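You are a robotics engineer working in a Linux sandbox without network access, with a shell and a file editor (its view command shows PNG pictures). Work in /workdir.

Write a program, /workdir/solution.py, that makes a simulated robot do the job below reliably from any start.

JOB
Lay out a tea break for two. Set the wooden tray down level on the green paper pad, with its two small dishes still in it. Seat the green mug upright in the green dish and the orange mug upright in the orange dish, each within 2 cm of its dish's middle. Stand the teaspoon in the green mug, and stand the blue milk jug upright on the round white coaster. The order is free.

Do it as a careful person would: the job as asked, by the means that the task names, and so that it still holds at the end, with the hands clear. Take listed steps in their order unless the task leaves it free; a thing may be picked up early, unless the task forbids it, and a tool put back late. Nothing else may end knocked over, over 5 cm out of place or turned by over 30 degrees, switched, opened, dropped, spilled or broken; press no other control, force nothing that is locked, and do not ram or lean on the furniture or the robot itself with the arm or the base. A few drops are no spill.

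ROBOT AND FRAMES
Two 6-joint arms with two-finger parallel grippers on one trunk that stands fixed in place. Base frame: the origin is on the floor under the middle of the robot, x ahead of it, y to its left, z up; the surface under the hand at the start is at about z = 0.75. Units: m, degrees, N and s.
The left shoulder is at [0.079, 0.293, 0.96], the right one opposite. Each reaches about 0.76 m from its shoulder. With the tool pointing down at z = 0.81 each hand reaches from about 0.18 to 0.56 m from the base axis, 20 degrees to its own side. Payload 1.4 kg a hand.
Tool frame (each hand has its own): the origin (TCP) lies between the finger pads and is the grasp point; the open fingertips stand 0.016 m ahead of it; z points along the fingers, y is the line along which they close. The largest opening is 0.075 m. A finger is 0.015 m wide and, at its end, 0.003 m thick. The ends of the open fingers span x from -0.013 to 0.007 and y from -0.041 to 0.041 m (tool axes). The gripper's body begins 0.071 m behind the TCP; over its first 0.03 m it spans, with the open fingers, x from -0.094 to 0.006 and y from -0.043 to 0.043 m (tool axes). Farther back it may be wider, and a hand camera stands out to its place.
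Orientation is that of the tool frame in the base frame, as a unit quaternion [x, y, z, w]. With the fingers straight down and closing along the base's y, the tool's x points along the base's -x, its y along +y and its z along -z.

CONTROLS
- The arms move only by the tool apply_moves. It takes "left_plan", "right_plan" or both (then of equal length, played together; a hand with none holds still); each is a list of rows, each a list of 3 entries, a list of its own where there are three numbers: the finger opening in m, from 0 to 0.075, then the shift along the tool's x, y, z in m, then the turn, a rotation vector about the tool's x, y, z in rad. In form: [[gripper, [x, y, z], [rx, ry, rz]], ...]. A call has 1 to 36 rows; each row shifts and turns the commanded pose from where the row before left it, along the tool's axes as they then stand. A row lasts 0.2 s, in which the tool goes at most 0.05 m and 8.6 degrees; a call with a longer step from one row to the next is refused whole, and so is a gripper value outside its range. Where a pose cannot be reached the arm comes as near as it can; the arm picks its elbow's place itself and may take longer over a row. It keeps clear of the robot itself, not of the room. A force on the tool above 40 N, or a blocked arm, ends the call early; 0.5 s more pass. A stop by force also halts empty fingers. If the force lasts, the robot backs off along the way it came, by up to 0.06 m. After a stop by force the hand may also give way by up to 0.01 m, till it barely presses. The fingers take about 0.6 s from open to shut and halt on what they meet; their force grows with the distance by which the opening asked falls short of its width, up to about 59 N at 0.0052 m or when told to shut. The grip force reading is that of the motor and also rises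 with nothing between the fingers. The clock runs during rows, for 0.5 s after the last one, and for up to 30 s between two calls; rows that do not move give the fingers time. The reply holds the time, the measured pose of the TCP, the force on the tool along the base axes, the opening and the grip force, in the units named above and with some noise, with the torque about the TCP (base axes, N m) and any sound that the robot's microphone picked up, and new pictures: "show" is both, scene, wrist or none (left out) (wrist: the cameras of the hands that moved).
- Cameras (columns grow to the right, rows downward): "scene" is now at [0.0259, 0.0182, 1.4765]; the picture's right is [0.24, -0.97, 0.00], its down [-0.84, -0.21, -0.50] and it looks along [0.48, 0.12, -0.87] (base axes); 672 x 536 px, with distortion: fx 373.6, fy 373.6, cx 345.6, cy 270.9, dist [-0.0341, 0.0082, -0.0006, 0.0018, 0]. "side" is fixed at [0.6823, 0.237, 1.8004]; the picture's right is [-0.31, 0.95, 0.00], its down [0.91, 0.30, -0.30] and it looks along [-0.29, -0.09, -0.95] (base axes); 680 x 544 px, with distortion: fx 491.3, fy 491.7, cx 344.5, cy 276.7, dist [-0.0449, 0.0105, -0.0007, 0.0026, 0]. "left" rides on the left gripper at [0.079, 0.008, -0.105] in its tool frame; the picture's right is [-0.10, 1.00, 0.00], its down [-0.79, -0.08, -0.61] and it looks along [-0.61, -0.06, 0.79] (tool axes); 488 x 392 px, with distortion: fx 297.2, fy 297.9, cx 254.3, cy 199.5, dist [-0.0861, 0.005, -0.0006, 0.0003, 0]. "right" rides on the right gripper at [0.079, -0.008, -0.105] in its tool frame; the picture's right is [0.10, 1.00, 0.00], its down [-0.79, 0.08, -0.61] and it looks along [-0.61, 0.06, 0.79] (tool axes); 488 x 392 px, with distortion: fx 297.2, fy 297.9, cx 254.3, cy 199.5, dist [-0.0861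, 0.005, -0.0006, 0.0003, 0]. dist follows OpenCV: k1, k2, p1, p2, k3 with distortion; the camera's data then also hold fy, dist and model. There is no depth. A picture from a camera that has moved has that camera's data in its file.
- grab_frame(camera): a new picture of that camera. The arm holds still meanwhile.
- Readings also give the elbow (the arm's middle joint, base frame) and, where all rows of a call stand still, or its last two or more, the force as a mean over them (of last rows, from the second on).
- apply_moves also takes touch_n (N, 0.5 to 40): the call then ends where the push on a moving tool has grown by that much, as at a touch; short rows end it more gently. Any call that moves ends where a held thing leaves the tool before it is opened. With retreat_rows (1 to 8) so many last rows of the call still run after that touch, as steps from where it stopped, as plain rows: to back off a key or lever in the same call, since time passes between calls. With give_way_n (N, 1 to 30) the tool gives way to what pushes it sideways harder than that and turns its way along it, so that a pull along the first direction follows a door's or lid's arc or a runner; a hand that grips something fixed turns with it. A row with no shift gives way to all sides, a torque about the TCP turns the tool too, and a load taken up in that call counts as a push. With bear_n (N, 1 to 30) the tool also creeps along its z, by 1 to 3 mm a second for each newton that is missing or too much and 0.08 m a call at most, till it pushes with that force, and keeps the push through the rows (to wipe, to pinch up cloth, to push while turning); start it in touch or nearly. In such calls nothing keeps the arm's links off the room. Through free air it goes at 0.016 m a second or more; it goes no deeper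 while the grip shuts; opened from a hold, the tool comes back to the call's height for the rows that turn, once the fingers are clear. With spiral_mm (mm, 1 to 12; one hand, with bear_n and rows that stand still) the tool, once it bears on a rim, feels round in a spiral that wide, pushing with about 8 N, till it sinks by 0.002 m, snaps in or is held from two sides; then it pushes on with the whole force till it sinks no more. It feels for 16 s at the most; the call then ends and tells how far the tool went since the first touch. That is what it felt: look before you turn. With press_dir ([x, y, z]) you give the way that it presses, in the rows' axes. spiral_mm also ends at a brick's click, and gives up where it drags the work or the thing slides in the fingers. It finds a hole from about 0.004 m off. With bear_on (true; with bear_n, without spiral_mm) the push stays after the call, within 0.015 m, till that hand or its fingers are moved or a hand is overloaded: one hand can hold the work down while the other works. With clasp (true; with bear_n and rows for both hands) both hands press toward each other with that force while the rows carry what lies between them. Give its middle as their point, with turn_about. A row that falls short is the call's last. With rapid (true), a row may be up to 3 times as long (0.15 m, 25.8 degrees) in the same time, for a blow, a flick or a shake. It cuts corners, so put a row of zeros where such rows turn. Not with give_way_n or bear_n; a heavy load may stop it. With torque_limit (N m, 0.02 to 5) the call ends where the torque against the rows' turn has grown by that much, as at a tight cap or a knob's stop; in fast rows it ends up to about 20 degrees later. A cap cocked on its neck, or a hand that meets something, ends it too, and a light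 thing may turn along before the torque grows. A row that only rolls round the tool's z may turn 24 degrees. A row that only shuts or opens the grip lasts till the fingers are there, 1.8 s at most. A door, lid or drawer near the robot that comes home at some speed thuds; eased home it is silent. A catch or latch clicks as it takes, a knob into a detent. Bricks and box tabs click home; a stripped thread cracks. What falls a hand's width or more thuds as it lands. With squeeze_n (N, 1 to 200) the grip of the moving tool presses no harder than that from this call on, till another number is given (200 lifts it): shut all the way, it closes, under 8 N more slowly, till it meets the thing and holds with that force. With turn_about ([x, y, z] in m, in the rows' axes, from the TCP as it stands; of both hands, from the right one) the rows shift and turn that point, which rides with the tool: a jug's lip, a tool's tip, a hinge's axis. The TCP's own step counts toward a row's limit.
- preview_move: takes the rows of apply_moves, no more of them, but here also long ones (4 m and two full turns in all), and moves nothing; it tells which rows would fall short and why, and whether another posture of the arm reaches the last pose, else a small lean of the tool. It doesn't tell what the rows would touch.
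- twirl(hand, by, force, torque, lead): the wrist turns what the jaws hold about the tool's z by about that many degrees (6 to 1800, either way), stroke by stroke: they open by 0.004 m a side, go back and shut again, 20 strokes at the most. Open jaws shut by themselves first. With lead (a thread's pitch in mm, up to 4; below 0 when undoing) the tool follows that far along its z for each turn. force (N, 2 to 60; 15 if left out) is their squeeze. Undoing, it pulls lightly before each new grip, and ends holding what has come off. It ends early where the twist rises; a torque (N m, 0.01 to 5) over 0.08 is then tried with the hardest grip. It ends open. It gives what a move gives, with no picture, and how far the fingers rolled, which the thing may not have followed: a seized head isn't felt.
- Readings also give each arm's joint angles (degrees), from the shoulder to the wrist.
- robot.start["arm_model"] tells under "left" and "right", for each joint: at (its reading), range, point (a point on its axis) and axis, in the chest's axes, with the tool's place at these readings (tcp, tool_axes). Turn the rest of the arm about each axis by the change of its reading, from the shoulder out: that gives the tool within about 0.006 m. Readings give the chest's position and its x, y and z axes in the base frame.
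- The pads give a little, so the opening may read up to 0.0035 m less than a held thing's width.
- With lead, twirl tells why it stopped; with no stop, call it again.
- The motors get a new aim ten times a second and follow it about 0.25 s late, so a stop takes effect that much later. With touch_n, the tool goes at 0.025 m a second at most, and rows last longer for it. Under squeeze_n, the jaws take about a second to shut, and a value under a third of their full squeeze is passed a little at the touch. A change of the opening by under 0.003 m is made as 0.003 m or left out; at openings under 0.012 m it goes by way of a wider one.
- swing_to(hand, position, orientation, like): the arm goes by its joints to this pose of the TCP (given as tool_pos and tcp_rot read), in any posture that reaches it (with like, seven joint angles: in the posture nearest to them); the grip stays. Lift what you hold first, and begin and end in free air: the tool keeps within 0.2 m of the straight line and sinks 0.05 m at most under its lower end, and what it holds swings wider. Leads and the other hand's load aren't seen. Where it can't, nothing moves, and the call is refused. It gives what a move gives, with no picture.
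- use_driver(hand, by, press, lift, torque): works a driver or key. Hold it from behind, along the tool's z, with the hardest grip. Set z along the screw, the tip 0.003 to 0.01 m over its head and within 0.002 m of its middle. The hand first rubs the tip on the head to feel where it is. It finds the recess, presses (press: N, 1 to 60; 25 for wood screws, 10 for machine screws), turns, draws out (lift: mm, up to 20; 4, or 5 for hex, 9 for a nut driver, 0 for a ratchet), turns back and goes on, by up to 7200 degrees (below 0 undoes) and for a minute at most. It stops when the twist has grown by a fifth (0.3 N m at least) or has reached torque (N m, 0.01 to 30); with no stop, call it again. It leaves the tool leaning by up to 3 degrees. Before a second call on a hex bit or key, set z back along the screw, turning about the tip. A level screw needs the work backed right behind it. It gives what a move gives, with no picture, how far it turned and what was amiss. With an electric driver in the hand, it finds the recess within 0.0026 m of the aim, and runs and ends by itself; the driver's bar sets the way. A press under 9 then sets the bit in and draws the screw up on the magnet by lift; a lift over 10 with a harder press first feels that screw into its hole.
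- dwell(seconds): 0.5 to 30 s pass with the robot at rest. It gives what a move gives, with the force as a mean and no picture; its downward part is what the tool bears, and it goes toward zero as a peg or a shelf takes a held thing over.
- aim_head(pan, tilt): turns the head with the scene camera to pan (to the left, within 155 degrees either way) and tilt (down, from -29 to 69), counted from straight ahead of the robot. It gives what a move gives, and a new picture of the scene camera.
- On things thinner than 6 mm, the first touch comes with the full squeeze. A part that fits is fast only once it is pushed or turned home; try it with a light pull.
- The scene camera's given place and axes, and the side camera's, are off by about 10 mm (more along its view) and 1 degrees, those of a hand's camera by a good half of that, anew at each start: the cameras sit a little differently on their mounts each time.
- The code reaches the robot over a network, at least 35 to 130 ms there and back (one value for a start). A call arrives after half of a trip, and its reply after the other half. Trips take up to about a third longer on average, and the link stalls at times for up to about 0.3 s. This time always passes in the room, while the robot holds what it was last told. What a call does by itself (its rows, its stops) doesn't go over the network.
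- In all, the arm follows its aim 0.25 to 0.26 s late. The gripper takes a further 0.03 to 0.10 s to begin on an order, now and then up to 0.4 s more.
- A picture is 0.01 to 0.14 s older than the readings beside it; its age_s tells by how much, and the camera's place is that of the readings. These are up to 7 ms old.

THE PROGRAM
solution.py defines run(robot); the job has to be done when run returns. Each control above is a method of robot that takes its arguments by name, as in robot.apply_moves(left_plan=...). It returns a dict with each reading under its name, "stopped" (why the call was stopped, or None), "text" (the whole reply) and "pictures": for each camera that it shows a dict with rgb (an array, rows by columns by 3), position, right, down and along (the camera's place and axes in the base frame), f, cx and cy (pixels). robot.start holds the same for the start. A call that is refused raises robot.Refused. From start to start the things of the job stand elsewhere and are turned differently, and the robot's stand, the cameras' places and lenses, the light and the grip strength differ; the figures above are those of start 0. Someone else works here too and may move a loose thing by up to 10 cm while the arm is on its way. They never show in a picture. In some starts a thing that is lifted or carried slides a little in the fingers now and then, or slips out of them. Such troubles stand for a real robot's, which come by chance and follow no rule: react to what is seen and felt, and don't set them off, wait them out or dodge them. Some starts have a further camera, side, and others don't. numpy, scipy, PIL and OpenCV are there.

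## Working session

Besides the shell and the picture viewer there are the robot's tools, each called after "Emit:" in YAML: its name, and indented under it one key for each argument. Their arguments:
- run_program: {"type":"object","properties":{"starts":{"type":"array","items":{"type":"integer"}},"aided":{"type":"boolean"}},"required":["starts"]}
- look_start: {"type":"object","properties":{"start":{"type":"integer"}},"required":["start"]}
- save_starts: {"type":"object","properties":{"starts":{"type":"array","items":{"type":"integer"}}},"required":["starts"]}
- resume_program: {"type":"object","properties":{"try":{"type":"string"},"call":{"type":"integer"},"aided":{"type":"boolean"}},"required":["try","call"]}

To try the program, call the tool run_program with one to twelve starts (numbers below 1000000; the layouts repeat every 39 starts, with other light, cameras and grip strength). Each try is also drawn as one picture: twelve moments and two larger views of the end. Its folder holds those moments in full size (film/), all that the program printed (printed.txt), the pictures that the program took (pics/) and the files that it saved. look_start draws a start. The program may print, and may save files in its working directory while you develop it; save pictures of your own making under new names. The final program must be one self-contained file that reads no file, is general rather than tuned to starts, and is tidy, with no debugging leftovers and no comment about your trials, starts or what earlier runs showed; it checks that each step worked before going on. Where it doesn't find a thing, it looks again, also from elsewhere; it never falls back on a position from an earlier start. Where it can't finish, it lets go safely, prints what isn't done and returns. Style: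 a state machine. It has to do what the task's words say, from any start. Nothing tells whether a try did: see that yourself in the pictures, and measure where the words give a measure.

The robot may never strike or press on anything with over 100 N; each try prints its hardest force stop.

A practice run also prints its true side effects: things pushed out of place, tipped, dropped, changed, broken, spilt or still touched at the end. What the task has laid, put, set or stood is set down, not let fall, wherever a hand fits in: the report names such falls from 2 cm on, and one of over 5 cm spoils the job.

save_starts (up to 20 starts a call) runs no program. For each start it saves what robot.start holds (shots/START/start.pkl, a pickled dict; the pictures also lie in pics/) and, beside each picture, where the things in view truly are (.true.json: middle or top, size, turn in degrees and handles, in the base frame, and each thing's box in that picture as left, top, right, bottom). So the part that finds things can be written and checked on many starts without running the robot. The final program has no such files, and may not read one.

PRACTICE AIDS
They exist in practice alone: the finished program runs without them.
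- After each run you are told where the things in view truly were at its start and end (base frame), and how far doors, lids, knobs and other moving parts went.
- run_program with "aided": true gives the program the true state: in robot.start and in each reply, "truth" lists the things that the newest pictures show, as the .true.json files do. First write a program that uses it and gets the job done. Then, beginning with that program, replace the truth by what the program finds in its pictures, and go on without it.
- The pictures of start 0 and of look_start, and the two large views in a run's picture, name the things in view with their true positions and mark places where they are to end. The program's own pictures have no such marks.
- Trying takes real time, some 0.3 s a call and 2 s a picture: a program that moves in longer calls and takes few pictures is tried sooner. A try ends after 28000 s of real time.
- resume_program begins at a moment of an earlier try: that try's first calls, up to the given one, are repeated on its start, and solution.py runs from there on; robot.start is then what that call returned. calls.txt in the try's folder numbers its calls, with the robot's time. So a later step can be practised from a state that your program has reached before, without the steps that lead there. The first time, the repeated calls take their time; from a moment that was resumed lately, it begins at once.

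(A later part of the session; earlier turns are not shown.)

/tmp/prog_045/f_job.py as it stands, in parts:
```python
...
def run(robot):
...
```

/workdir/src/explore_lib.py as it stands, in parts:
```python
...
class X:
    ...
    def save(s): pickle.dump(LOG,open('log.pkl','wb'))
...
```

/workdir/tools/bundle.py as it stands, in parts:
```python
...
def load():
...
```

Emit:
run_program:
  starts: [1158,1159,1160,1161,1162,1163,1164,1165,1166,1167,1168,1169]
  aided: false

```text
start 1158: the program ran to its end; ended at 434 s after 191 calls; force stops 0; side effects: none; picture: runs/046_start1158/film.png
truly, at the start (base frame, m): finished work tray middle [0.744, -0.05, 0.765], turned -90.0 degrees; paper pad middle [0.497, -0.025, 0.753], turned 88.0 degrees; mug middle [0.529, 0.282, 0.797], turned -90.0 degrees; clay trinket dish middle [0.729, -0.006, 0.764], turned -90.0 degrees; mug middle [0.43, -0.228, 0.797], turned -90.0 degrees; clay trinket dish middle [0.759, -0.094, 0.764], turned -90.0 degrees; teaspoon middle [0.801, -0.271, 0.757], turned 131.0 degrees; milk jug middle [0.656, 0.387, 0.8], turned -61.0 degrees; coaster blank middle [0.752, 0.246, 0.752], turned -101.0 degrees
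truly, at the end (base frame, m): finished work tray middle [0.496, -0.022, 0.772], turned -92.0 degrees; paper pad middle [0.497, -0.025, 0.753], turned 88.0 degrees; mug middle [0.472, 0.02, 0.827], turned -161.0 degrees; clay trinket dish middle [0.482, 0.022, 0.771], turned -92.0 degrees; mug middle [0.503, -0.071, 0.827], turned -163.0 degrees; clay trinket dish middle [0.509, -0.067, 0.771], turned -92.0 degrees; teaspoon middle [0.51, 0.023, 0.85], turned 173.0 degrees; milk jug middle [0.768, 0.234, 0.805], turned -35.0 degrees; coaster blank middle [0.752, 0.246, 0.752], turned -101.0 degrees

start 1159: the program ran to its end; ended at 435 s after 202 calls; force stops 0; side effects: none; picture: runs/046_start1159/film.png
truly, at the start (base frame, m): finished work tray middle [0.6, 0.028, 0.765], turned -90.0 degrees; paper pad middle [0.349, 0.002, 0.753], turned 164.0 degrees; mug middle [0.388, 0.381, 0.797], turned -90.0 degrees; clay trinket dish middle [0.585, 0.072, 0.764], turned -90.0 degrees; mug middle [0.344, -0.35, 0.797], turned -90.0 degrees; clay trinket dish middle [0.615, -0.016, 0.764], turned -90.0 degrees; teaspoon middle [0.609, -0.146, 0.757], turned 138.0 degrees; milk jug middle [0.564, 0.477, 0.8], turned -10.0 degrees; coaster blank middle [0.748, 0.294, 0.752], turned -1.0 degrees
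truly, at the end (base frame, m): finished work tray middle [0.351, 0.0, 0.772], turned -107.0 degrees; paper pad middle [0.349, 0.002, 0.753], turned 164.0 degrees; mug middle [0.36, 0.051, 0.827], turned 13.0 degrees; clay trinket dish middle [0.344, 0.042, 0.771], turned -107.0 degrees; mug middle [0.365, -0.051, 0.827], turned -4.0 degrees; clay trinket dish middle [0.352, -0.047, 0.771], turned -107.0 degrees; teaspoon middle [0.331, 0.021, 0.854], turned 71.0 degrees; milk jug middle [0.768, 0.284, 0.805], turned -30.0 degrees; coaster blank middle [0.748, 0.294, 0.752], turned -2.0 degrees

start 1160: the program ran to its end; ended at 301 s after 132 calls; force stops 0; side effects: none; picture: runs/046_start1160/film.png
truly, at the start (base frame, m): finished work tray middle [0.6, -0.143, 0.765], turned -90.0 degrees; paper pad middle [0.373, -0.133, 0.753], turned -90.0 degrees; mug middle [0.332, 0.137, 0.797], turned -90.0 degrees; clay trinket dish middle [0.585, -0.099, 0.764], turned -90.0 degrees; mug middle [0.385, -0.491, 0.797], turned -90.0 degrees; clay trinket dish middle [0.615, -0.187, 0.764], turned -90.0 degrees; teaspoon middle [0.573, -0.331, 0.757], turned 8.0 degrees; milk jug middle [0.49, 0.182, 0.8], turned 84.0 degrees; coaster blank middle [0.614, 0.279, 0.752], turned 60.0 degrees
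truly, at the end (base frame, m): finished work tray middle [0.375, -0.134, 0.772], turned -89.0 degrees; paper pad middle [0.372, -0.133, 0.753], turned -90.0 degrees; mug middle [0.345, -0.096, 0.827], turned -156.0 degrees; clay trinket dish middle [0.362, -0.09, 0.771], turned -89.0 degrees; mug middle [0.405, -0.179, 0.827], turned 8.0 degrees; clay trinket dish middle [0.391, -0.178, 0.771], turned -89.0 degrees; teaspoon middle [0.385, -0.099, 0.853], turned 145.0 degrees; milk jug middle [0.598, 0.281, 0.805], turned 169.0 degrees; coaster blank middle [0.614, 0.279, 0.752], turned 60.0 degrees

start 1161: the program ran to its end; ended at 325 s after 139 calls; force stops 0; side effects: none; picture: runs/046_start1161/film.png
truly, at the start (base frame, m): finished work tray middle [0.46, -0.389, 0.765], turned -135.0 degrees; paper pad middle [0.286, -0.21, 0.753], turned 135.0 degrees; mug middle [0.409, -0.03, 0.797], turned -135.0 degrees; clay trinket dish middle [0.48, -0.347, 0.764], turned -135.0 degrees; mug middle [0.207, -0.449, 0.797], turned -135.0 degrees; clay trinket dish middle [0.439, -0.431, 0.764], turned -135.0 degrees; teaspoon middle [0.286, -0.549, 0.757], turned -30.0 degrees; milk jug middle [0.611, 0.037, 0.8], turned -113.0 degrees; coaster blank middle [0.74, -0.366, 0.752], turned 60.0 degrees
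truly, at the end (base frame, m): finished work tray middle [0.294, -0.2, 0.772], turned -136.0 degrees; paper pad middle [0.286, -0.21, 0.753], turned 135.0 degrees; mug middle [0.308, -0.149, 0.827], turned 147.0 degrees; clay trinket dish middle [0.315, -0.159, 0.771], turned -136.0 degrees; mug middle [0.262, -0.239, 0.827], turned 153.0 degrees; clay trinket dish middle [0.273, -0.241, 0.771], turned -136.0 degrees; teaspoon middle [0.341, -0.168, 0.85], turned 150.0 degrees; milk jug middle [0.718, -0.369, 0.805], turned -174.0 degrees; coaster blank middle [0.74, -0.366, 0.752], turned 60.0 degrees

start 1162: the program ran to its end; ended at 308 s after 139 calls; force stops 0; side effects: none; picture: runs/046_start1162/film.png
truly, at the start (base frame, m): finished work tray middle [0.55, -0.03, 0.765], turned -90.0 degrees; paper pad middle [0.332, -0.059, 0.753], turned 178.0 degrees; mug middle [0.28, 0.179, 0.797], turned -90.0 degrees; clay trinket dish middle [0.535, 0.014, 0.764], turned -90.0 degrees; mug middle [0.346, -0.43, 0.797], turned -90.0 degrees; clay trinket dish middle [0.565, -0.074, 0.764], turned -90.0 degrees; teaspoon middle [0.533, -0.277, 0.757], turned 167.0 degrees; milk jug middle [0.479, 0.295, 0.8], turned 103.0 degrees; coaster blank middle [0.659, 0.3, 0.752], turned 128.0 degrees
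truly, at the end (base frame, m): finished work tray middle [0.335, -0.059, 0.772], turned -92.0 degrees; paper pad middle [0.332, -0.059, 0.753], turned 178.0 degrees; mug middle [0.331, -0.007, 0.827], turned 31.0 degrees; clay trinket dish middle [0.321, -0.014, 0.771], turned -91.0 degrees; mug middle [0.361, -0.104, 0.827], turned 7.0 degrees; clay trinket dish middle [0.348, -0.103, 0.771], turned -92.0 degrees; teaspoon middle [0.322, -0.002, 0.848], turned -117.0 degrees; milk jug middle [0.643, 0.304, 0.805], turned 167.0 degrees; coaster blank middle [0.659, 0.3, 0.752], turned 128.0 degrees

start 1163: the program ran to its end; ended at 299 s after 131 calls; force stops 0; side effects: none; picture: runs/046_start1163/film.png
truly, at the start (base frame, m): finished work tray middle [0.5, -0.09, 0.765], turned -90.0 degrees; paper pad middle [0.273, -0.08, 0.753], turned -90.0 degrees; mug middle [0.269, 0.147, 0.797], turned -90.0 degrees; clay trinket dish middle [0.485, -0.046, 0.764], turned -90.0 degrees; mug middle [0.308, -0.257, 0.797], turned -90.0 degrees; clay trinket dish middle [0.515, -0.134, 0.764], turned -90.0 degrees; teaspoon middle [0.507, -0.391, 0.757], turned -78.0 degrees; milk jug middle [0.38, 0.358, 0.8], turned 110.0 degrees; coaster blank middle [0.66, 0.204, 0.752], turned -81.0 degrees
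truly, at the end (base frame, m): finished work tray middle [0.308, -0.082, 0.772], turned -90.0 degrees; paper pad middle [0.271, -0.08, 0.753], turned -90.0 degrees; mug middle [0.306, -0.028, 0.827], turned 32.0 degrees; clay trinket dish middle [0.293, -0.039, 0.771], turned -90.0 degrees; mug middle [0.317, -0.134, 0.827], turned -151.0 degrees; clay trinket dish middle [0.323, -0.126, 0.771], turned -90.0 degrees; teaspoon middle [0.289, -0.02, 0.849], turned -95.0 degrees; milk jug middle [0.638, 0.21, 0.805], turned 166.0 degrees; coaster blank middle [0.66, 0.204, 0.752], turned -81.0 degrees; bead spoon middle [0.46, 0.798, 0.757], turned 2.0 degrees

start 1164: the program ran to its end; ended at 376 s after 174 calls; force stops 0; side effects: none; picture: runs/046_start1164/film.png
truly, at the start (base frame, m): finished work tray middle [0.7, -0.192, 0.765], turned -90.0 degrees; paper pad middle [0.473, -0.182, 0.753], turned -90.0 degrees; mug middle [0.407, 0.062, 0.797], turned -90.0 degrees; clay trinket dish middle [0.685, -0.148, 0.764], turned -90.0 degrees; mug middle [0.392, -0.458, 0.797], turned -90.0 degrees; clay trinket dish middle [0.715, -0.236, 0.764], turned -90.0 degrees; teaspoon middle [0.569, -0.464, 0.757], turned 116.0 degrees; milk jug middle [0.555, 0.105, 0.8], turned 150.0 degrees; coaster blank middle [0.719, -0.003, 0.752], turned -83.0 degrees
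truly, at the end (base frame, m): finished work tray middle [0.473, -0.182, 0.772], turned -90.0 degrees; paper pad middle [0.472, -0.182, 0.753], turned -90.0 degrees; mug middle [0.447, -0.137, 0.827], turned -170.0 degrees; clay trinket dish middle [0.459, -0.138, 0.771], turned -90.0 degrees; mug middle [0.501, -0.226, 0.827], turned 12.0 degrees; clay trinket dish middle [0.489, -0.226, 0.771], turned -90.0 degrees; teaspoon middle [0.479, -0.146, 0.849], turned 153.0 degrees; milk jug middle [0.702, -0.002, 0.805], turned 169.0 degrees; coaster blank middle [0.719, -0.003, 0.752], turned -83.0 degrees

start 1165: the program ran to its end; ended at 324 s after 146 calls; force stops 0; side effects: none; picture: runs/046_start1165/film.png
truly, at the start (base frame, m): finished work tray middle [0.469, -0.45, 0.765], turned -135.0 degrees; paper pad middle [0.291, -0.281, 0.753], turned -132.0 degrees; mug middle [0.397, -0.09, 0.797], turned -135.0 degrees; clay trinket dish middle [0.489, -0.409, 0.764], turned -135.0 degrees; mug middle [0.126, -0.559, 0.797], turned -135.0 degrees; clay trinket dish middle [0.448, -0.492, 0.764], turned -135.0 degrees; teaspoon middle [0.284, -0.559, 0.757], turned -152.0 degrees; milk jug middle [0.684, -0.031, 0.8], turned 98.0 degrees; coaster blank middle [0.746, -0.405, 0.752], turned 47.0 degrees
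truly, at the end (base frame, m): finished work tray middle [0.292, -0.282, 0.772], turned -131.0 degrees; paper pad middle [0.291, -0.281, 0.753], turned -131.0 degrees; mug middle [0.301, -0.229, 0.827], turned 152.0 degrees; clay trinket dish middle [0.309, -0.239, 0.771], turned -131.0 degrees; mug middle [0.262, -0.323, 0.827], turned 162.0 degrees; clay trinket dish middle [0.274, -0.324, 0.771], turned -131.0 degrees; teaspoon middle [0.333, -0.249, 0.85], turned 139.0 degrees; milk jug middle [0.772, -0.397, 0.805], turned 26.0 degrees; coaster blank middle [0.747, -0.405, 0.752], turned 47.0 degrees

start 1166: the program ran to its end; ended at 330 s after 147 calls; force stops 0; side effects: none; picture: runs/046_start1166/film.png
truly, at the start (base frame, m): finished work tray middle [0.55, -0.153, 0.765], turned -90.0 degrees; paper pad middle [0.285, -0.142, 0.753], turned -7.0 degrees; mug middle [0.267, 0.128, 0.797], turned -90.0 degrees; clay trinket dish middle [0.535, -0.109, 0.764], turned -90.0 degrees; mug middle [0.315, -0.538, 0.797], turned -90.0 degrees; clay trinket dish middle [0.565, -0.197, 0.764], turned -90.0 degrees; teaspoon middle [0.461, -0.401, 0.757], turned -43.0 degrees; milk jug middle [0.576, 0.268, 0.8], turned 96.0 degrees; coaster blank middle [0.733, 0.083, 0.752], turned -14.0 degrees
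truly, at the end (base frame, m): finished work tray middle [0.281, -0.143, 0.772], turned -7.0 degrees; paper pad middle [0.285, -0.142, 0.753], turned -7.0 degrees; mug middle [0.235, -0.164, 0.827], turned -88.0 degrees; clay trinket dish middle [0.235, -0.152, 0.771], turned -7.0 degrees; mug middle [0.331, -0.121, 0.827], turned 89.0 degrees; clay trinket dish middle [0.326, -0.134, 0.771], turned -7.0 degrees; teaspoon middle [0.228, -0.126, 0.85], turned -67.0 degrees; milk jug middle [0.755, 0.087, 0.805], turned 11.0 degrees; coaster blank middle [0.733, 0.083, 0.752], turned -14.0 degrees

start 1167: the program ran to its end; ended at 371 s after 177 calls; force stops 0; side effects: none; picture: runs/046_start1167/film.png
truly, at the start (base frame, m): finished work tray middle [0.7, -0.149, 0.765], turned -90.0 degrees; paper pad middle [0.46, -0.168, 0.753], turned 3.0 degrees; mug middle [0.441, 0.18, 0.797], turned -90.0 degrees; clay trinket dish middle [0.685, -0.105, 0.764], turned -90.0 degrees; mug middle [0.53, -0.399, 0.797], turned -90.0 degrees; clay trinket dish middle [0.715, -0.193, 0.764], turned -90.0 degrees; teaspoon middle [0.68, -0.302, 0.757], turned -179.0 degrees; milk jug middle [0.579, 0.066, 0.8], turned 54.0 degrees; coaster blank middle [0.645, 0.21, 0.752], turned -77.0 degrees
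truly, at the end (base frame, m): finished work tray middle [0.461, -0.166, 0.772], turned -87.0 degrees; paper pad middle [0.46, -0.168, 0.753], turned 3.0 degrees; mug middle [0.433, -0.122, 0.827], turned -168.0 degrees; clay trinket dish middle [0.444, -0.123, 0.771], turned -87.0 degrees; mug middle [0.489, -0.209, 0.827], turned 13.0 degrees; clay trinket dish middle [0.478, -0.209, 0.771], turned -87.0 degrees; teaspoon middle [0.472, -0.122, 0.851], turned 165.0 degrees; milk jug middle [0.666, 0.214, 0.805], turned 15.0 degrees; coaster blank middle [0.645, 0.21, 0.752], turned -77.0 degrees

start 1168: the program ran to its end; ended at 515 s after 234 calls; force stops 0; side effects: none; picture: runs/046_start1168/film.png
truly, at the start (base frame, m): finished work tray middle [0.65, -0.002, 0.765], turned -90.0 degrees; paper pad middle [0.404, -0.08, 0.753], turned 0.0 degrees; mug middle [0.346, 0.28, 0.797], turned -90.0 degrees; clay trinket dish middle [0.635, 0.042, 0.764], turned -90.0 degrees; mug middle [0.387, -0.375, 0.797], turned -90.0 degrees; clay trinket dish middle [0.665, -0.046, 0.764], turned -90.0 degrees; teaspoon middle [0.538, -0.37, 0.757], turned -8.0 degrees; milk jug middle [0.585, 0.2, 0.8], turned 30.0 degrees; coaster blank middle [0.824, 0.209, 0.752], turned -92.0 degrees
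truly, at the end (base frame, m): finished work tray middle [0.407, -0.079, 0.772], turned -89.0 degrees; paper pad middle [0.404, -0.08, 0.753], turned 0.0 degrees; mug middle [0.377, -0.04, 0.827], turned -172.0 degrees; clay trinket dish middle [0.393, -0.034, 0.771], turned -90.0 degrees; mug middle [0.434, -0.125, 0.827], turned 12.0 degrees; clay trinket dish middle [0.421, -0.124, 0.771], turned -91.0 degrees; teaspoon middle [0.417, -0.047, 0.852], turned 158.0 degrees; milk jug middle [0.829, 0.206, 0.805], turned -6.0 degrees; coaster blank middle [0.824, 0.209, 0.752], turned -92.0 degrees

start 1169: the program ran to its end; ended at 377 s after 170 calls; force stops 0; side effects: none; picture: runs/046_start1169/film.png
truly, at the start (base frame, m): finished work tray middle [0.65, -0.048, 0.765], turned -90.0 degrees; paper pad middle [0.396, -0.069, 0.753], turned -161.0 degrees; mug middle [0.391, 0.179, 0.797], turned -90.0 degrees; clay trinket dish middle [0.635, -0.004, 0.764], turned -90.0 degrees; mug middle [0.423, -0.426, 0.797], turned -90.0 degrees; clay trinket dish middle [0.665, -0.092, 0.764], turned -90.0 degrees; teaspoon middle [0.675, -0.285, 0.757], turned -107.0 degrees; milk jug middle [0.497, 0.362, 0.8], turned 13.0 degrees; coaster blank middle [0.677, 0.346, 0.752], turned 146.0 degrees
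truly, at the end (base frame, m): finished work tray middle [0.399, -0.069, 0.772], turned -73.0 degrees; paper pad middle [0.396, -0.069, 0.753], turned -161.0 degrees; mug middle [0.376, -0.022, 0.827], turned 47.0 degrees; clay trinket dish middle [0.372, -0.033, 0.771], turned -74.0 degrees; mug middle [0.441, -0.104, 0.827], turned 30.0 degrees; clay trinket dish middle [0.427, -0.107, 0.771], turned -72.0 degrees; teaspoon middle [0.365, -0.015, 0.85], turned -107.0 degrees; milk jug middle [0.699, 0.342, 0.805], turned -13.0 degrees; coaster blank middle [0.677, 0.346, 0.752], turned 146.0 degrees
```

```bash
cd /workdir && cp solution.py /tmp/solution_046.py && python3 tools/measure.py <<'E'
1158|.496 -.022 .772 -92|.497 -.025 88|.472 .02 .827 -161|.482 .022|.503 -.071 .827 -163|.509 -.067|.51 .023 .85|.768 .234 .805 -35|.752 .246
1159|.351 0 .772 -107|.349 .002 164|.36 .051 .827 13|.344 .042|.365 -.051 .827 -4|.352 -.047|.331 .021 .854|.768 .284 .805 -30|.748 .294
1160|.375 -.134 .772 -89|.372 -.133 -90|.345 -.096 .827 -156|.362 -.09|.405 -.179 .827 8|.391 -.178|.385 -.099 .853|.598 .281 .805 169|.614 .279
1161|.294 -.2 .772 -136|.286 -.21 135|.308 -.149 .827 147|.315 -.159|.262 -.239 .827 153|.273 -.241|.341 -.168 .85|.718 -.369 .805 -174|.74 -.366
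1162|.335 -.059 .772 -92|.332 -.059 178|.331 -.007 .827 31|.321 -.014|.361 -.104 .827 7|.348 -.103|.322 -.002 .848|.643 .304 .805 167|.659 .3
1163|.308 -.082 .772 -90|.271 -.08 -90|.306 -.028 .827 32|.293 -.039|.317 -.134 .827 -151|.323 -.126|.289 -.02 .849|.638 .21 .805 166|.66 .204
1164|.473 -.182 .772 -90|.472 -.182 -90|.447 -.137 .827 -170|.459 -.138|.501 -.226 .827 12|.489 -.226|.479 -.146 .849|.702 -.002 .805 169|.719 -.003
1165|.292 -.282 .772 -131|.291 -.281 -131|.301 -.229 .827 152|.309 -.239|.262 -.323 .827 162|.274 -.324|.333 -.249 .85|.772 -.397 .805 26|.747 -.405
1166|.281 -.143 .772 -7|.285 -.142 -7|.235 -.164 .827 -88|.235 -.152|.331 -.121 .827 89|.326 -.134|.228 -.126 .85|.755 .087 .805 11|.733 .083
1167|.461 -.166 .772 -87|.46 -.168 3|.433 -.122 .827 -168|.444 -.123|.489 -.209 .827 13|.478 -.209|.472 -.122 .851|.666 .214 .805 15|.645 .21
1168|.407 -.079 .772 -89|.404 -.08 0|.377 -.04 .827 -172|.393 -.034|.434 -.125 .827 12|.421 -.124|.417 -.047 .852|.829 .206 .805 -6|.824 .209
1169|.399 -.069 .772 -73|.396 -.069 -161|.376 -.022 .827 47|.372 -.033|.441 -.104 .827 30|.427 -.107|.365 -.015 .85|.699 .342 .805 -13|.677 .346
E
for d in runs/046_*; do echo "$d printed: $(wc -c < $d/printed.txt) stops: $(grep -c -i 'stopped\|left the tool\|refus' $d/calls.txt)"; done; head -12 runs/046_start1168/calls.txt | cut -c1-220; grep -i -h 'stopped\|left the tool\|refus\|thud' runs/046_*/calls.txt | cut -c1-200 | head -20; grep -i 'stop\|left the' runs/045_start1148/calls.txt | cut -c1-200 | head
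python3 - <<'P'
from PIL import Image, ImageDraw
import glob
ims=[]
for d in sorted(glob.glob('/workdir/runs/046_*')):
    f=sorted(glob.glob(d+'/film/*.png'))[-1]; im=Image.open(f).convert('RGB'); w,h=im.size
    im=im.crop((int(w*.15),int(h*.15),int(w*.85),int(h*.85))).resize((470,375),Image.LANCZOS); ImageDraw.Draw(im).text((4,4),d[-4:],fill='red'); ims.append(im)
M=Image.new('RGB',(470*4,375*3))
for i,im in enumerate(ims): M.paste(im,(470*(i%4),375*(i//4)))
M.save('/workdir/out/ends046.png')
P
```

```text
1158 OK  tray 0.3 (edge room 2.0)  green mid 1.0 axis 0.9  orange mid 0.7 axis 1.2  spoon 2.1 z0.85  jug 0.1
1159 OK  tray 0.3 (edge room 1.7)  green mid 1.8 axis 0.5  orange mid 1.4 axis 0.6  spoon 2.8 z0.854  jug 0.4
1160 OK  tray 0.3 (edge room 1.6)  green mid 1.8 axis 0.2  orange mid 1.4 axis 0.6  spoon 2.5 z0.853  jug 0.3
1161 OK  tray 1.3 (edge room 1.8)  green mid 1.2 axis 0.9  orange mid 1.1 axis 0.9  spoon 1.9 z0.85  jug 0.4
1162 OK  tray 0.3 (edge room 1.8)  green mid 1.2 axis 0.7  orange mid 1.3 axis 0.6  spoon 1.6 z0.848  jug 0.2
1163 BAD tray 3.7 (edge room 0.4)  green mid 1.7 axis 0.3  orange mid 1.0 axis 1.0  spoon 1.8 z0.849  jug 0.4
1164 OK  tray 0.1 (edge room 2.0)  green mid 1.2 axis 0.8  orange mid 1.2 axis 0.7  spoon 1.8 z0.849  jug 0.3
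1165 OK  tray 0.1 (edge room 2.0)  green mid 1.3 axis 0.9  orange mid 1.2 axis 0.8  spoon 1.9 z0.85  jug 0.8
1166 OK  tray 0.4 (edge room 2.0)  green mid 1.2 axis 0.7  orange mid 1.4 axis 0.7  spoon 2.0 z0.85  jug 0.4
1167 OK  tray 0.2 (edge room 2.0)  green mid 1.1 axis 0.9  orange mid 1.1 axis 0.8  spoon 2.1 z0.851  jug 0.3
1168 OK  tray 0.3 (edge room 1.6)  green mid 1.7 axis 0.4  orange mid 1.3 axis 0.7  spoon 2.4 z0.852  jug 1.4
1169 OK  tray 0.3 (edge room 1.5)  green mid 1.2 axis 0.9  orange mid 1.4 axis 0.7  spoon 2.1 z0.85  jug 0.4
runs/046_start1158 printed: 0 stops: 0
runs/046_start1159 printed: 0 stops: 0
runs/046_start1160 printed: 0 stops: 0
runs/046_start1161 printed: 0 stops: 0
runs/046_start1162 printed: 0 stops: 0
runs/046_start1163 printed: 0 stops: 0
runs/046_start1164 printed: 0 stops: 0
runs/046_start1165 printed: 0 stops: 0
runs/046_start1166 printed: 0 stops: 0
runs/046_start1167 printed: 0 stops: 0
runs/046_start1168 printed: 0 stops: 0
runs/046_start1169 printed: 0 stops: 0
1 0.2 s grab_frame
2 11.1 s apply_moves
3 14.4 s apply_moves
4 15.6 s aim_head
5 29.8 s apply_moves
6 30.0 s grab_frame
7 36.0 s apply_moves
8 36.2 s grab_frame
9 41.6 s apply_moves
10 41.7 s grab_frame
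11 45.0 s apply_moves
12 45.2 s grab_frame
```

View /workdir/out/ends046.png

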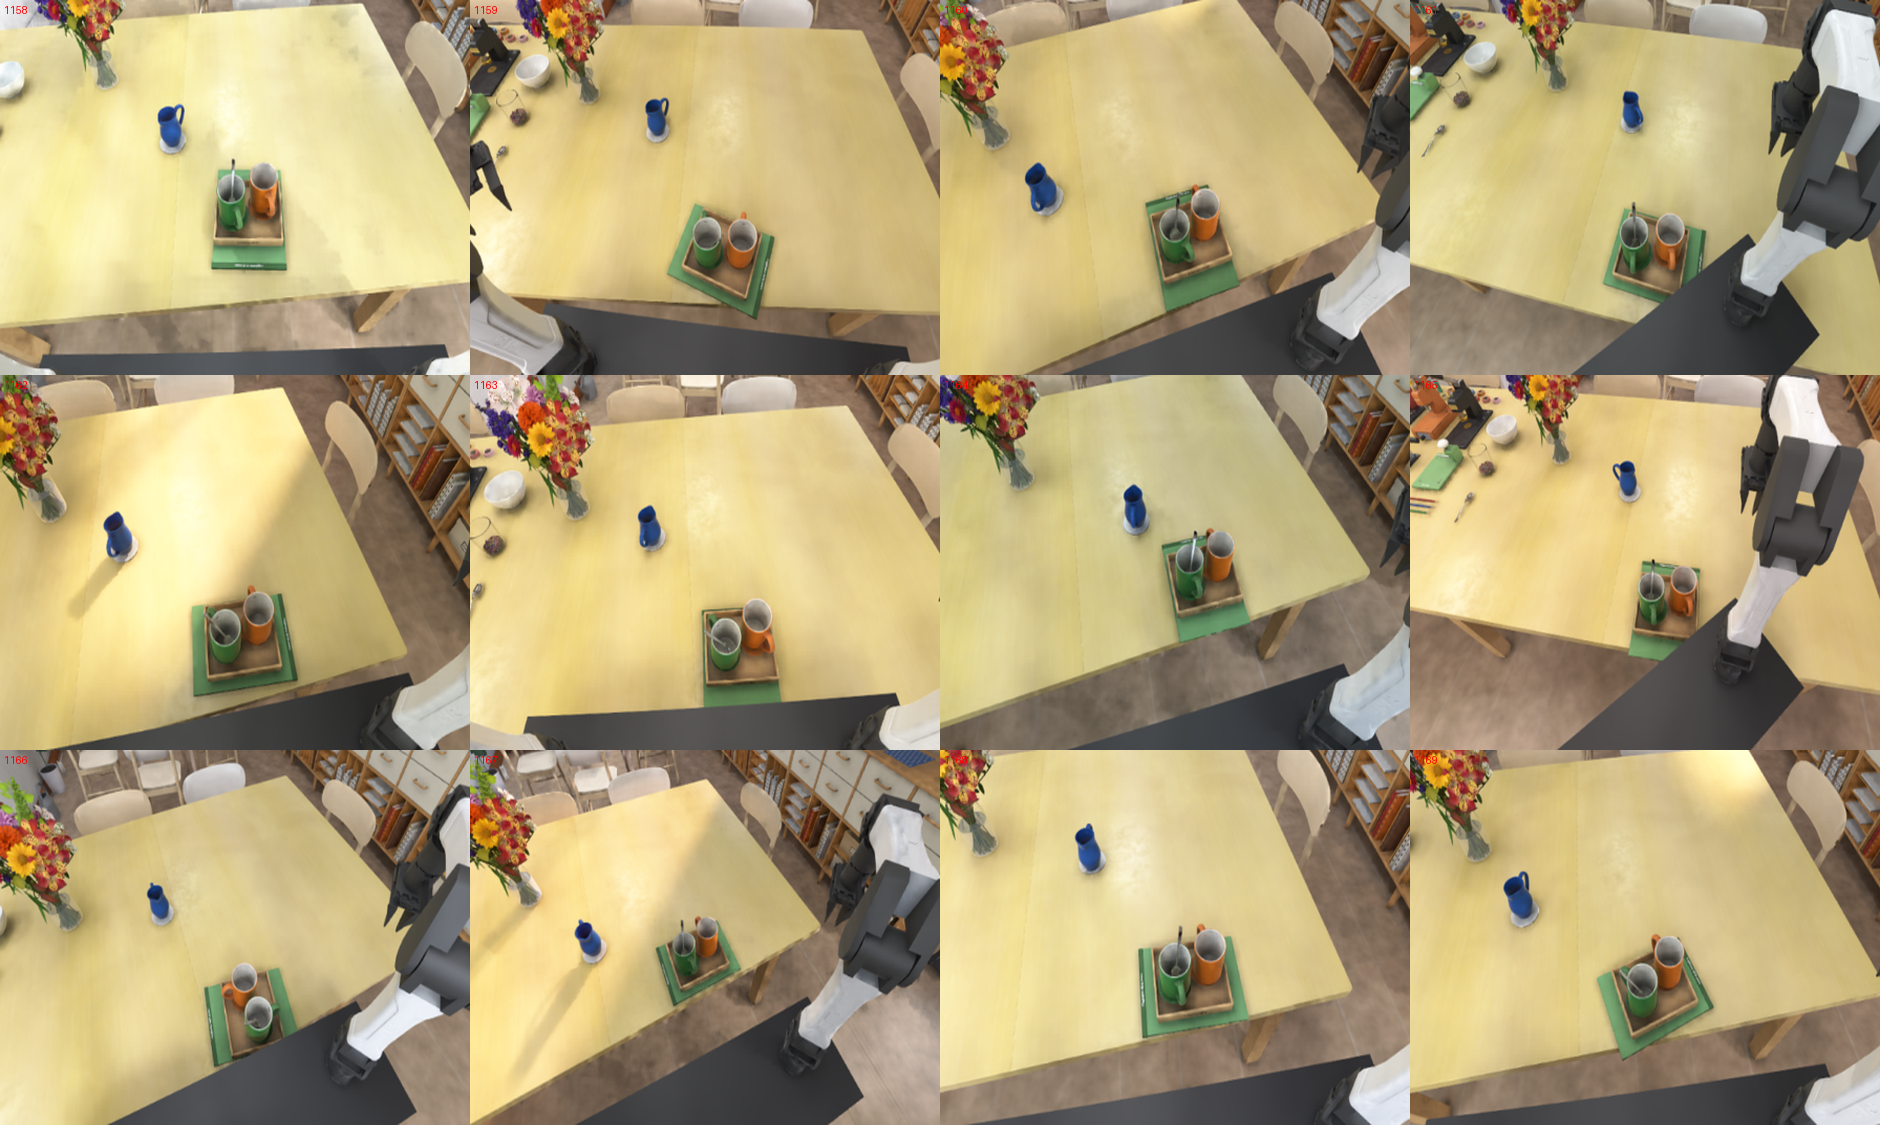

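```bash
cd /workdir && cmp solution.py /tmp/solution_046.py && echo same; ls runs/046_start1163 runs/046_start1163/pics | head -30; sed -n 65,78p runs/045_start1148/calls.txt
```

```text
same
runs/046_start1163:
calls.txt
film
film.png
pics
printed.txt
solution.py

runs/046_start1163/pics:
000_left.json
000_left.png
000_right.json
000_right.png
000_scene.json
000_scene.png
000_side.json
000_side.png
001_scene.json
001_scene.png
005_scene.json
005_scene.png
008_right.json
008_right.png
011_right.json
011_right.png
013_right.json
013_right.png
016_right.json
016_right.png
020_right.json
65 147.9 s grab_frame
66 150.9 s apply_moves
67 153.5 s apply_moves
68 153.6 s grab_frame
69 160.5 s apply_moves
70 160.6 s grab_frame
71 164.3 s apply_moves
72 165.7 s apply_moves
73 167.1 s apply_moves
74 170.3 s apply_moves
75 174.1 s apply_moves
76 175.2 s aim_head
77 182.4 s apply_moves
78 182.5 s grab_frame
```

```bash
cd /workdir && python3 - <<'P'
from PIL import Image, ImageDraw
import glob, json, numpy as np
def last_scene(d): return sorted(glob.glob(d+'/pics/*_scene.png'))[-1]
def proj(f,p):
    c=json.load(open(f[:-4]+'.json')); v=np.array(p)-c['position']; x,y,z=(v@np.array(c[k]) for k in('right','down','along'))
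    return c['cx']+c['f']*x/z, c['cy']+c['f']*y/z
M=Image.new('RGB',(1500,500))
for i,(n,p) in enumerate([(1159,(.35,0,.8)),(1166,(.281,-.143,.8)),(1163,(.29,-.08,.79))]):
    f=last_scene(f'runs/046_start{n}'); u,v=proj(f,p)
    im=Image.open(f).convert('RGB').crop((int(u-85),int(v-85),int(u+85),int(v+85))).resize((500,500),Image.LANCZOS); ImageDraw.Draw(im).text((4,4),str(n),fill='red'); M.paste(im,(500*i,0))
M.save('out/zoom046.png')
for d in sorted(glob.glob('runs/046_*')):
    L=[l.split() for l in open(d+'/calls.txt')]
    print(d[-4:],[l[0] for l in L if l[-1]=='aim_head'])
P
```

```text
1158 ['4', '34', '61', '86', '99', '124', '136', '159', '191']
1159 ['4', '31', '56', '83', '98', '105', '130', '160', '176', '202']
1160 ['4', '29', '56', '81', '106', '132']
1161 ['4', '37', '62', '87', '110', '139']
1162 ['4', '31', '59', '84', '107', '139']
1163 ['4', '29', '57', '82', '105', '131']
1164 ['4', '31', '57', '84', '111', '140', '174']
1165 ['4', '30', '55', '80', '105', '119', '146']
1166 ['4', '35', '62', '88', '123', '147']
1167 ['4', '33', '44', '71', '98', '125', '148', '177']
1168 ['4', '36', '63', '88', '109', '130', '151', '172', '207', '234']
1169 ['4', '35', '46', '72', '97', '120', '143', '170']
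```

View /workdir/out/zoom046.png

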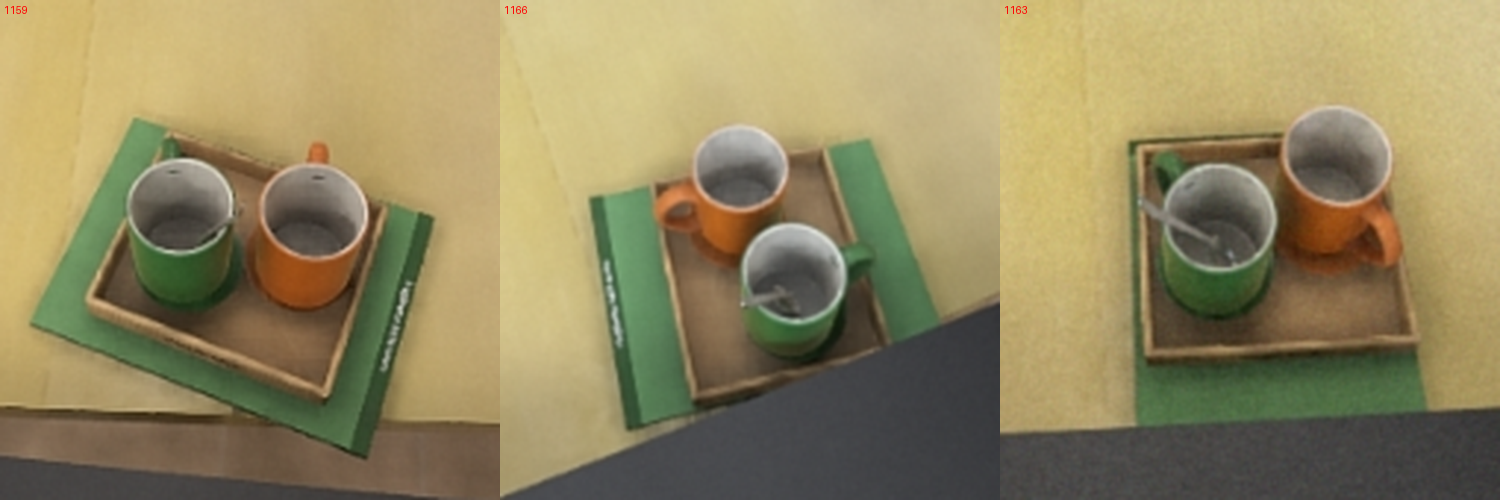

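```bash
cd /workdir && cat > tools/surveys.py <<'P'
"""tools/surveys.py OUT RUNDIR...: one row of survey pictures for each run."""
import sys, glob, json, numpy as np
from PIL import Image, ImageDraw
rows=[]
for d in sys.argv[2:]:
    calls=[int(l.split()[0]) for l in open(d+'/calls.txt') if l.split()[-1]=='aim_head']; row=[]
    for c in calls:
        f=[g for k in (c,c+1) for g in glob.glob(f'{d}/pics/{k:03d}_scene.png')][0]
        im=Image.open(f).convert('RGB').crop((130,130,560,460)).resize((344,264),Image.LANCZOS); ImageDraw.Draw(im).text((4,4),f'{d[-4:]} call {c}',fill='red'); row.append(im)
    rows+= [row[i:i+5] for i in range(0,len(row),5)]
M=Image.new('RGB',(344*5,264*len(rows)))
for j,r in enumerate(rows):
    for i,im in enumerate(r): M.paste(im,(344*i,264*j))
M.save(sys.argv[1])
P
python3 tools/surveys.py out/sv_a.png runs/046_start1158 runs/046_start1159; python3 tools/surveys.py out/sv_b.png runs/046_start1168 runs/046_start1167;  python3 tools/surveys.py out/sv_c.png runs/046_start1164 runs/046_start1165 runs/046_start1169
```

```text
Traceback (most recent call last):
  File "/workdir/tools/surveys.py", line 8, in <module>
    f=[g for k in (c,c+1) for g in glob.glob(f'{d}/pics/{k:03d}_scene.png')][0]
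      ~~~~~~~~~~~~~~~~~~~~~~~~~~~~~~~~~~~~~~~~~~~~~~~~~~~~~~~~~~~~~~~~~~~~~~^^^
IndexError: list index out of range
Traceback (most recent call last):
  File "/workdir/tools/surveys.py", line 8, in <module>
    f=[g for k in (c,c+1) for g in glob.glob(f'{d}/pics/{k:03d}_scene.png')][0]
      ~~~~~~~~~~~~~~~~~~~~~~~~~~~~~~~~~~~~~~~~~~~~~~~~~~~~~~~~~~~~~~~~~~~~~~^^^
IndexError: list index out of range
Traceback (most recent call last):
  File "/workdir/tools/surveys.py", line 8, in <module>
    f=[g for k in (c,c+1) for g in glob.glob(f'{d}/pics/{k:03d}_scene.png')][0]
      ~~~~~~~~~~~~~~~~~~~~~~~~~~~~~~~~~~~~~~~~~~~~~~~~~~~~~~~~~~~~~~~~~~~~~~^^^
IndexError: list index out of range
```

```bash
cd /workdir && ls runs/046_start1158/pics/*_scene.png | xargs -n1 basename | tr '\n' ' '; echo; ls runs/046_start1158/pics/*.png | wc -l; ls runs/046_start1158/pics/*.png | xargs -n1 basename | tr '\n' ' '; echo; sed -n 1,40p runs/046_start1158/calls.txt | tr '\n' ';'; cat runs/046_start1158/pics/005_scene.json | head -c 700
```

```text
000_scene.png 001_scene.png 005_scene.png 030_scene.png 045_scene.png 063_scene.png 077_scene.png 093_scene.png 107_scene.png 122_scene.png 137_scene.png 150_scene.png 163_scene.png 177_scene.png 187_scene.png 204_scene.png 221_scene.png 
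81
000_left.png 000_right.png 000_scene.png 000_side.png 001_scene.png 005_scene.png 008_right.png 011_right.png 013_right.png 017_right.png 026_right.png 030_scene.png 031_right.png 033_right.png 036_right.png 042_right.png 045_scene.png 047_left.png 050_left.png 052_left.png 055_left.png 058_left.png 061_left.png 063_scene.png 064_left.png 066_left.png 068_left.png 074_left.png 077_scene.png 079_right.png 082_right.png 084_right.png 088_right.png 090_right.png 093_scene.png 094_right.png 096_right.png 098_right.png 104_right.png 107_scene.png 109_left.png 111_left.png 114_left.png 122_scene.png 124_left.png 127_left.png 129_left.png 131_left.png 134_left.png 137_scene.png 138_left.png 140_left.png 142_left.png 147_left.png 150_scene.png 152_right.png 154_right.png 163_scene.png 165_right.png 167_right.png 169_right.png 175_right.png 177_scene.png 178_right.png 180_right.png 185_right.png 187_scene.png 189_right.png 191_right.png 193_right.png 195_right.png 200_right.png 202_right.png 204_scene.png 205_right.png 207_right.png 209_right.png 211_right.png 213_right.png 218_right.png 221_scene.png 
1 0.1 s grab_frame;2 11.1 s apply_moves;3 14.3 s apply_moves;4 15.5 s aim_head;5 29.4 s apply_moves;6 29.6 s grab_frame;7 35.5 s apply_moves;8 35.6 s grab_frame;9 40.1 s apply_moves;10 40.2 s grab_frame;11 44.2 s apply_moves;12 48.8 s dwell;13 49.0 s grab_frame;14 53.0 s apply_moves;15 56.4 s apply_moves;16 61.0 s dwell;17 63.3 s apply_moves;18 67.9 s dwell;19 68.0 s grab_frame;20 75.4 s apply_moves;21 80.0 s dwell;22 80.1 s grab_frame;23 80.7 s grab_frame;24 83.0 s apply_moves;25 83.1 s grab_frame;26 85.5 s apply_moves;27 85.7 s grab_frame;28 88.9 s apply_moves;29 90.5 s apply_moves;30 91.9 s apply_moves;31 95.3 s apply_moves;32 95.4 s grab_frame;33 101.0 s apply_moves;34 102.1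 s aim_head;35 107.2 s apply_moves;36 107.3 s grab_frame;37 113.5 s apply_moves;38 113.6 s grab_frame;39 117.3 s apply_moves;40 117.4 s grab_frame;{"position": [0.0346, -0.0024, 1.4832], "right": [-0.0294, -0.9996, 0.0], "down": [-0.8194, 0.0241, -0.5727], "along": [0.5725, -0.0168, -0.8197], "f": 360.9, "cx": 345.6, "cy": 270.9, "fy": 360.9, "dist": [-0.0341, 0.0082, -0.0006, 0.0018, 0], "model": "radial", "age_s": 0.03}
```

```bash
cd /workdir && cat > tools/surveys.py <<'P'
"""tools/surveys.py OUT RUNDIR...: the survey pictures of each run (a scene picture not followed at once by a hand's)."""
import sys, glob, os
from PIL import Image, ImageDraw
rows=[]
for d in sys.argv[2:]:
    P=sorted(glob.glob(d+'/pics/*.png')); num=lambda f:int(os.path.basename(f)[:3]); nums={num(f) for f in P}; row=[]
    for f in P:
        if f.endswith('scene.png') and num(f)>1 and num(f)+1 not in nums:
            im=Image.open(f).convert('RGB').crop((130,130,560,460)).resize((344,264),Image.LANCZOS); ImageDraw.Draw(im).text((4,4),f'{d[-4:]} pic {num(f)}',fill='red'); row.append(im)
    rows+= [row[i:i+5] for i in range(0,len(row),5)]
M=Image.new('RGB',(344*5,264*len(rows)))
for j,r in enumerate(rows):
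    for i,im in enumerate(r): M.paste(im,(344*i,264*j))
M.save(sys.argv[1])
P
python3 tools/surveys.py out/sv_a.png runs/046_start1158 runs/046_start1159; python3 tools/surveys.py out/sv_b.png runs/046_start1168 runs/046_start1167;  python3 tools/surveys.py out/sv_c.png runs/046_start1164 runs/046_start1165 runs/046_start1169; ls out/sv_*
```

```text
out/sv_a.png
out/sv_b.png
out/sv_c.png
```

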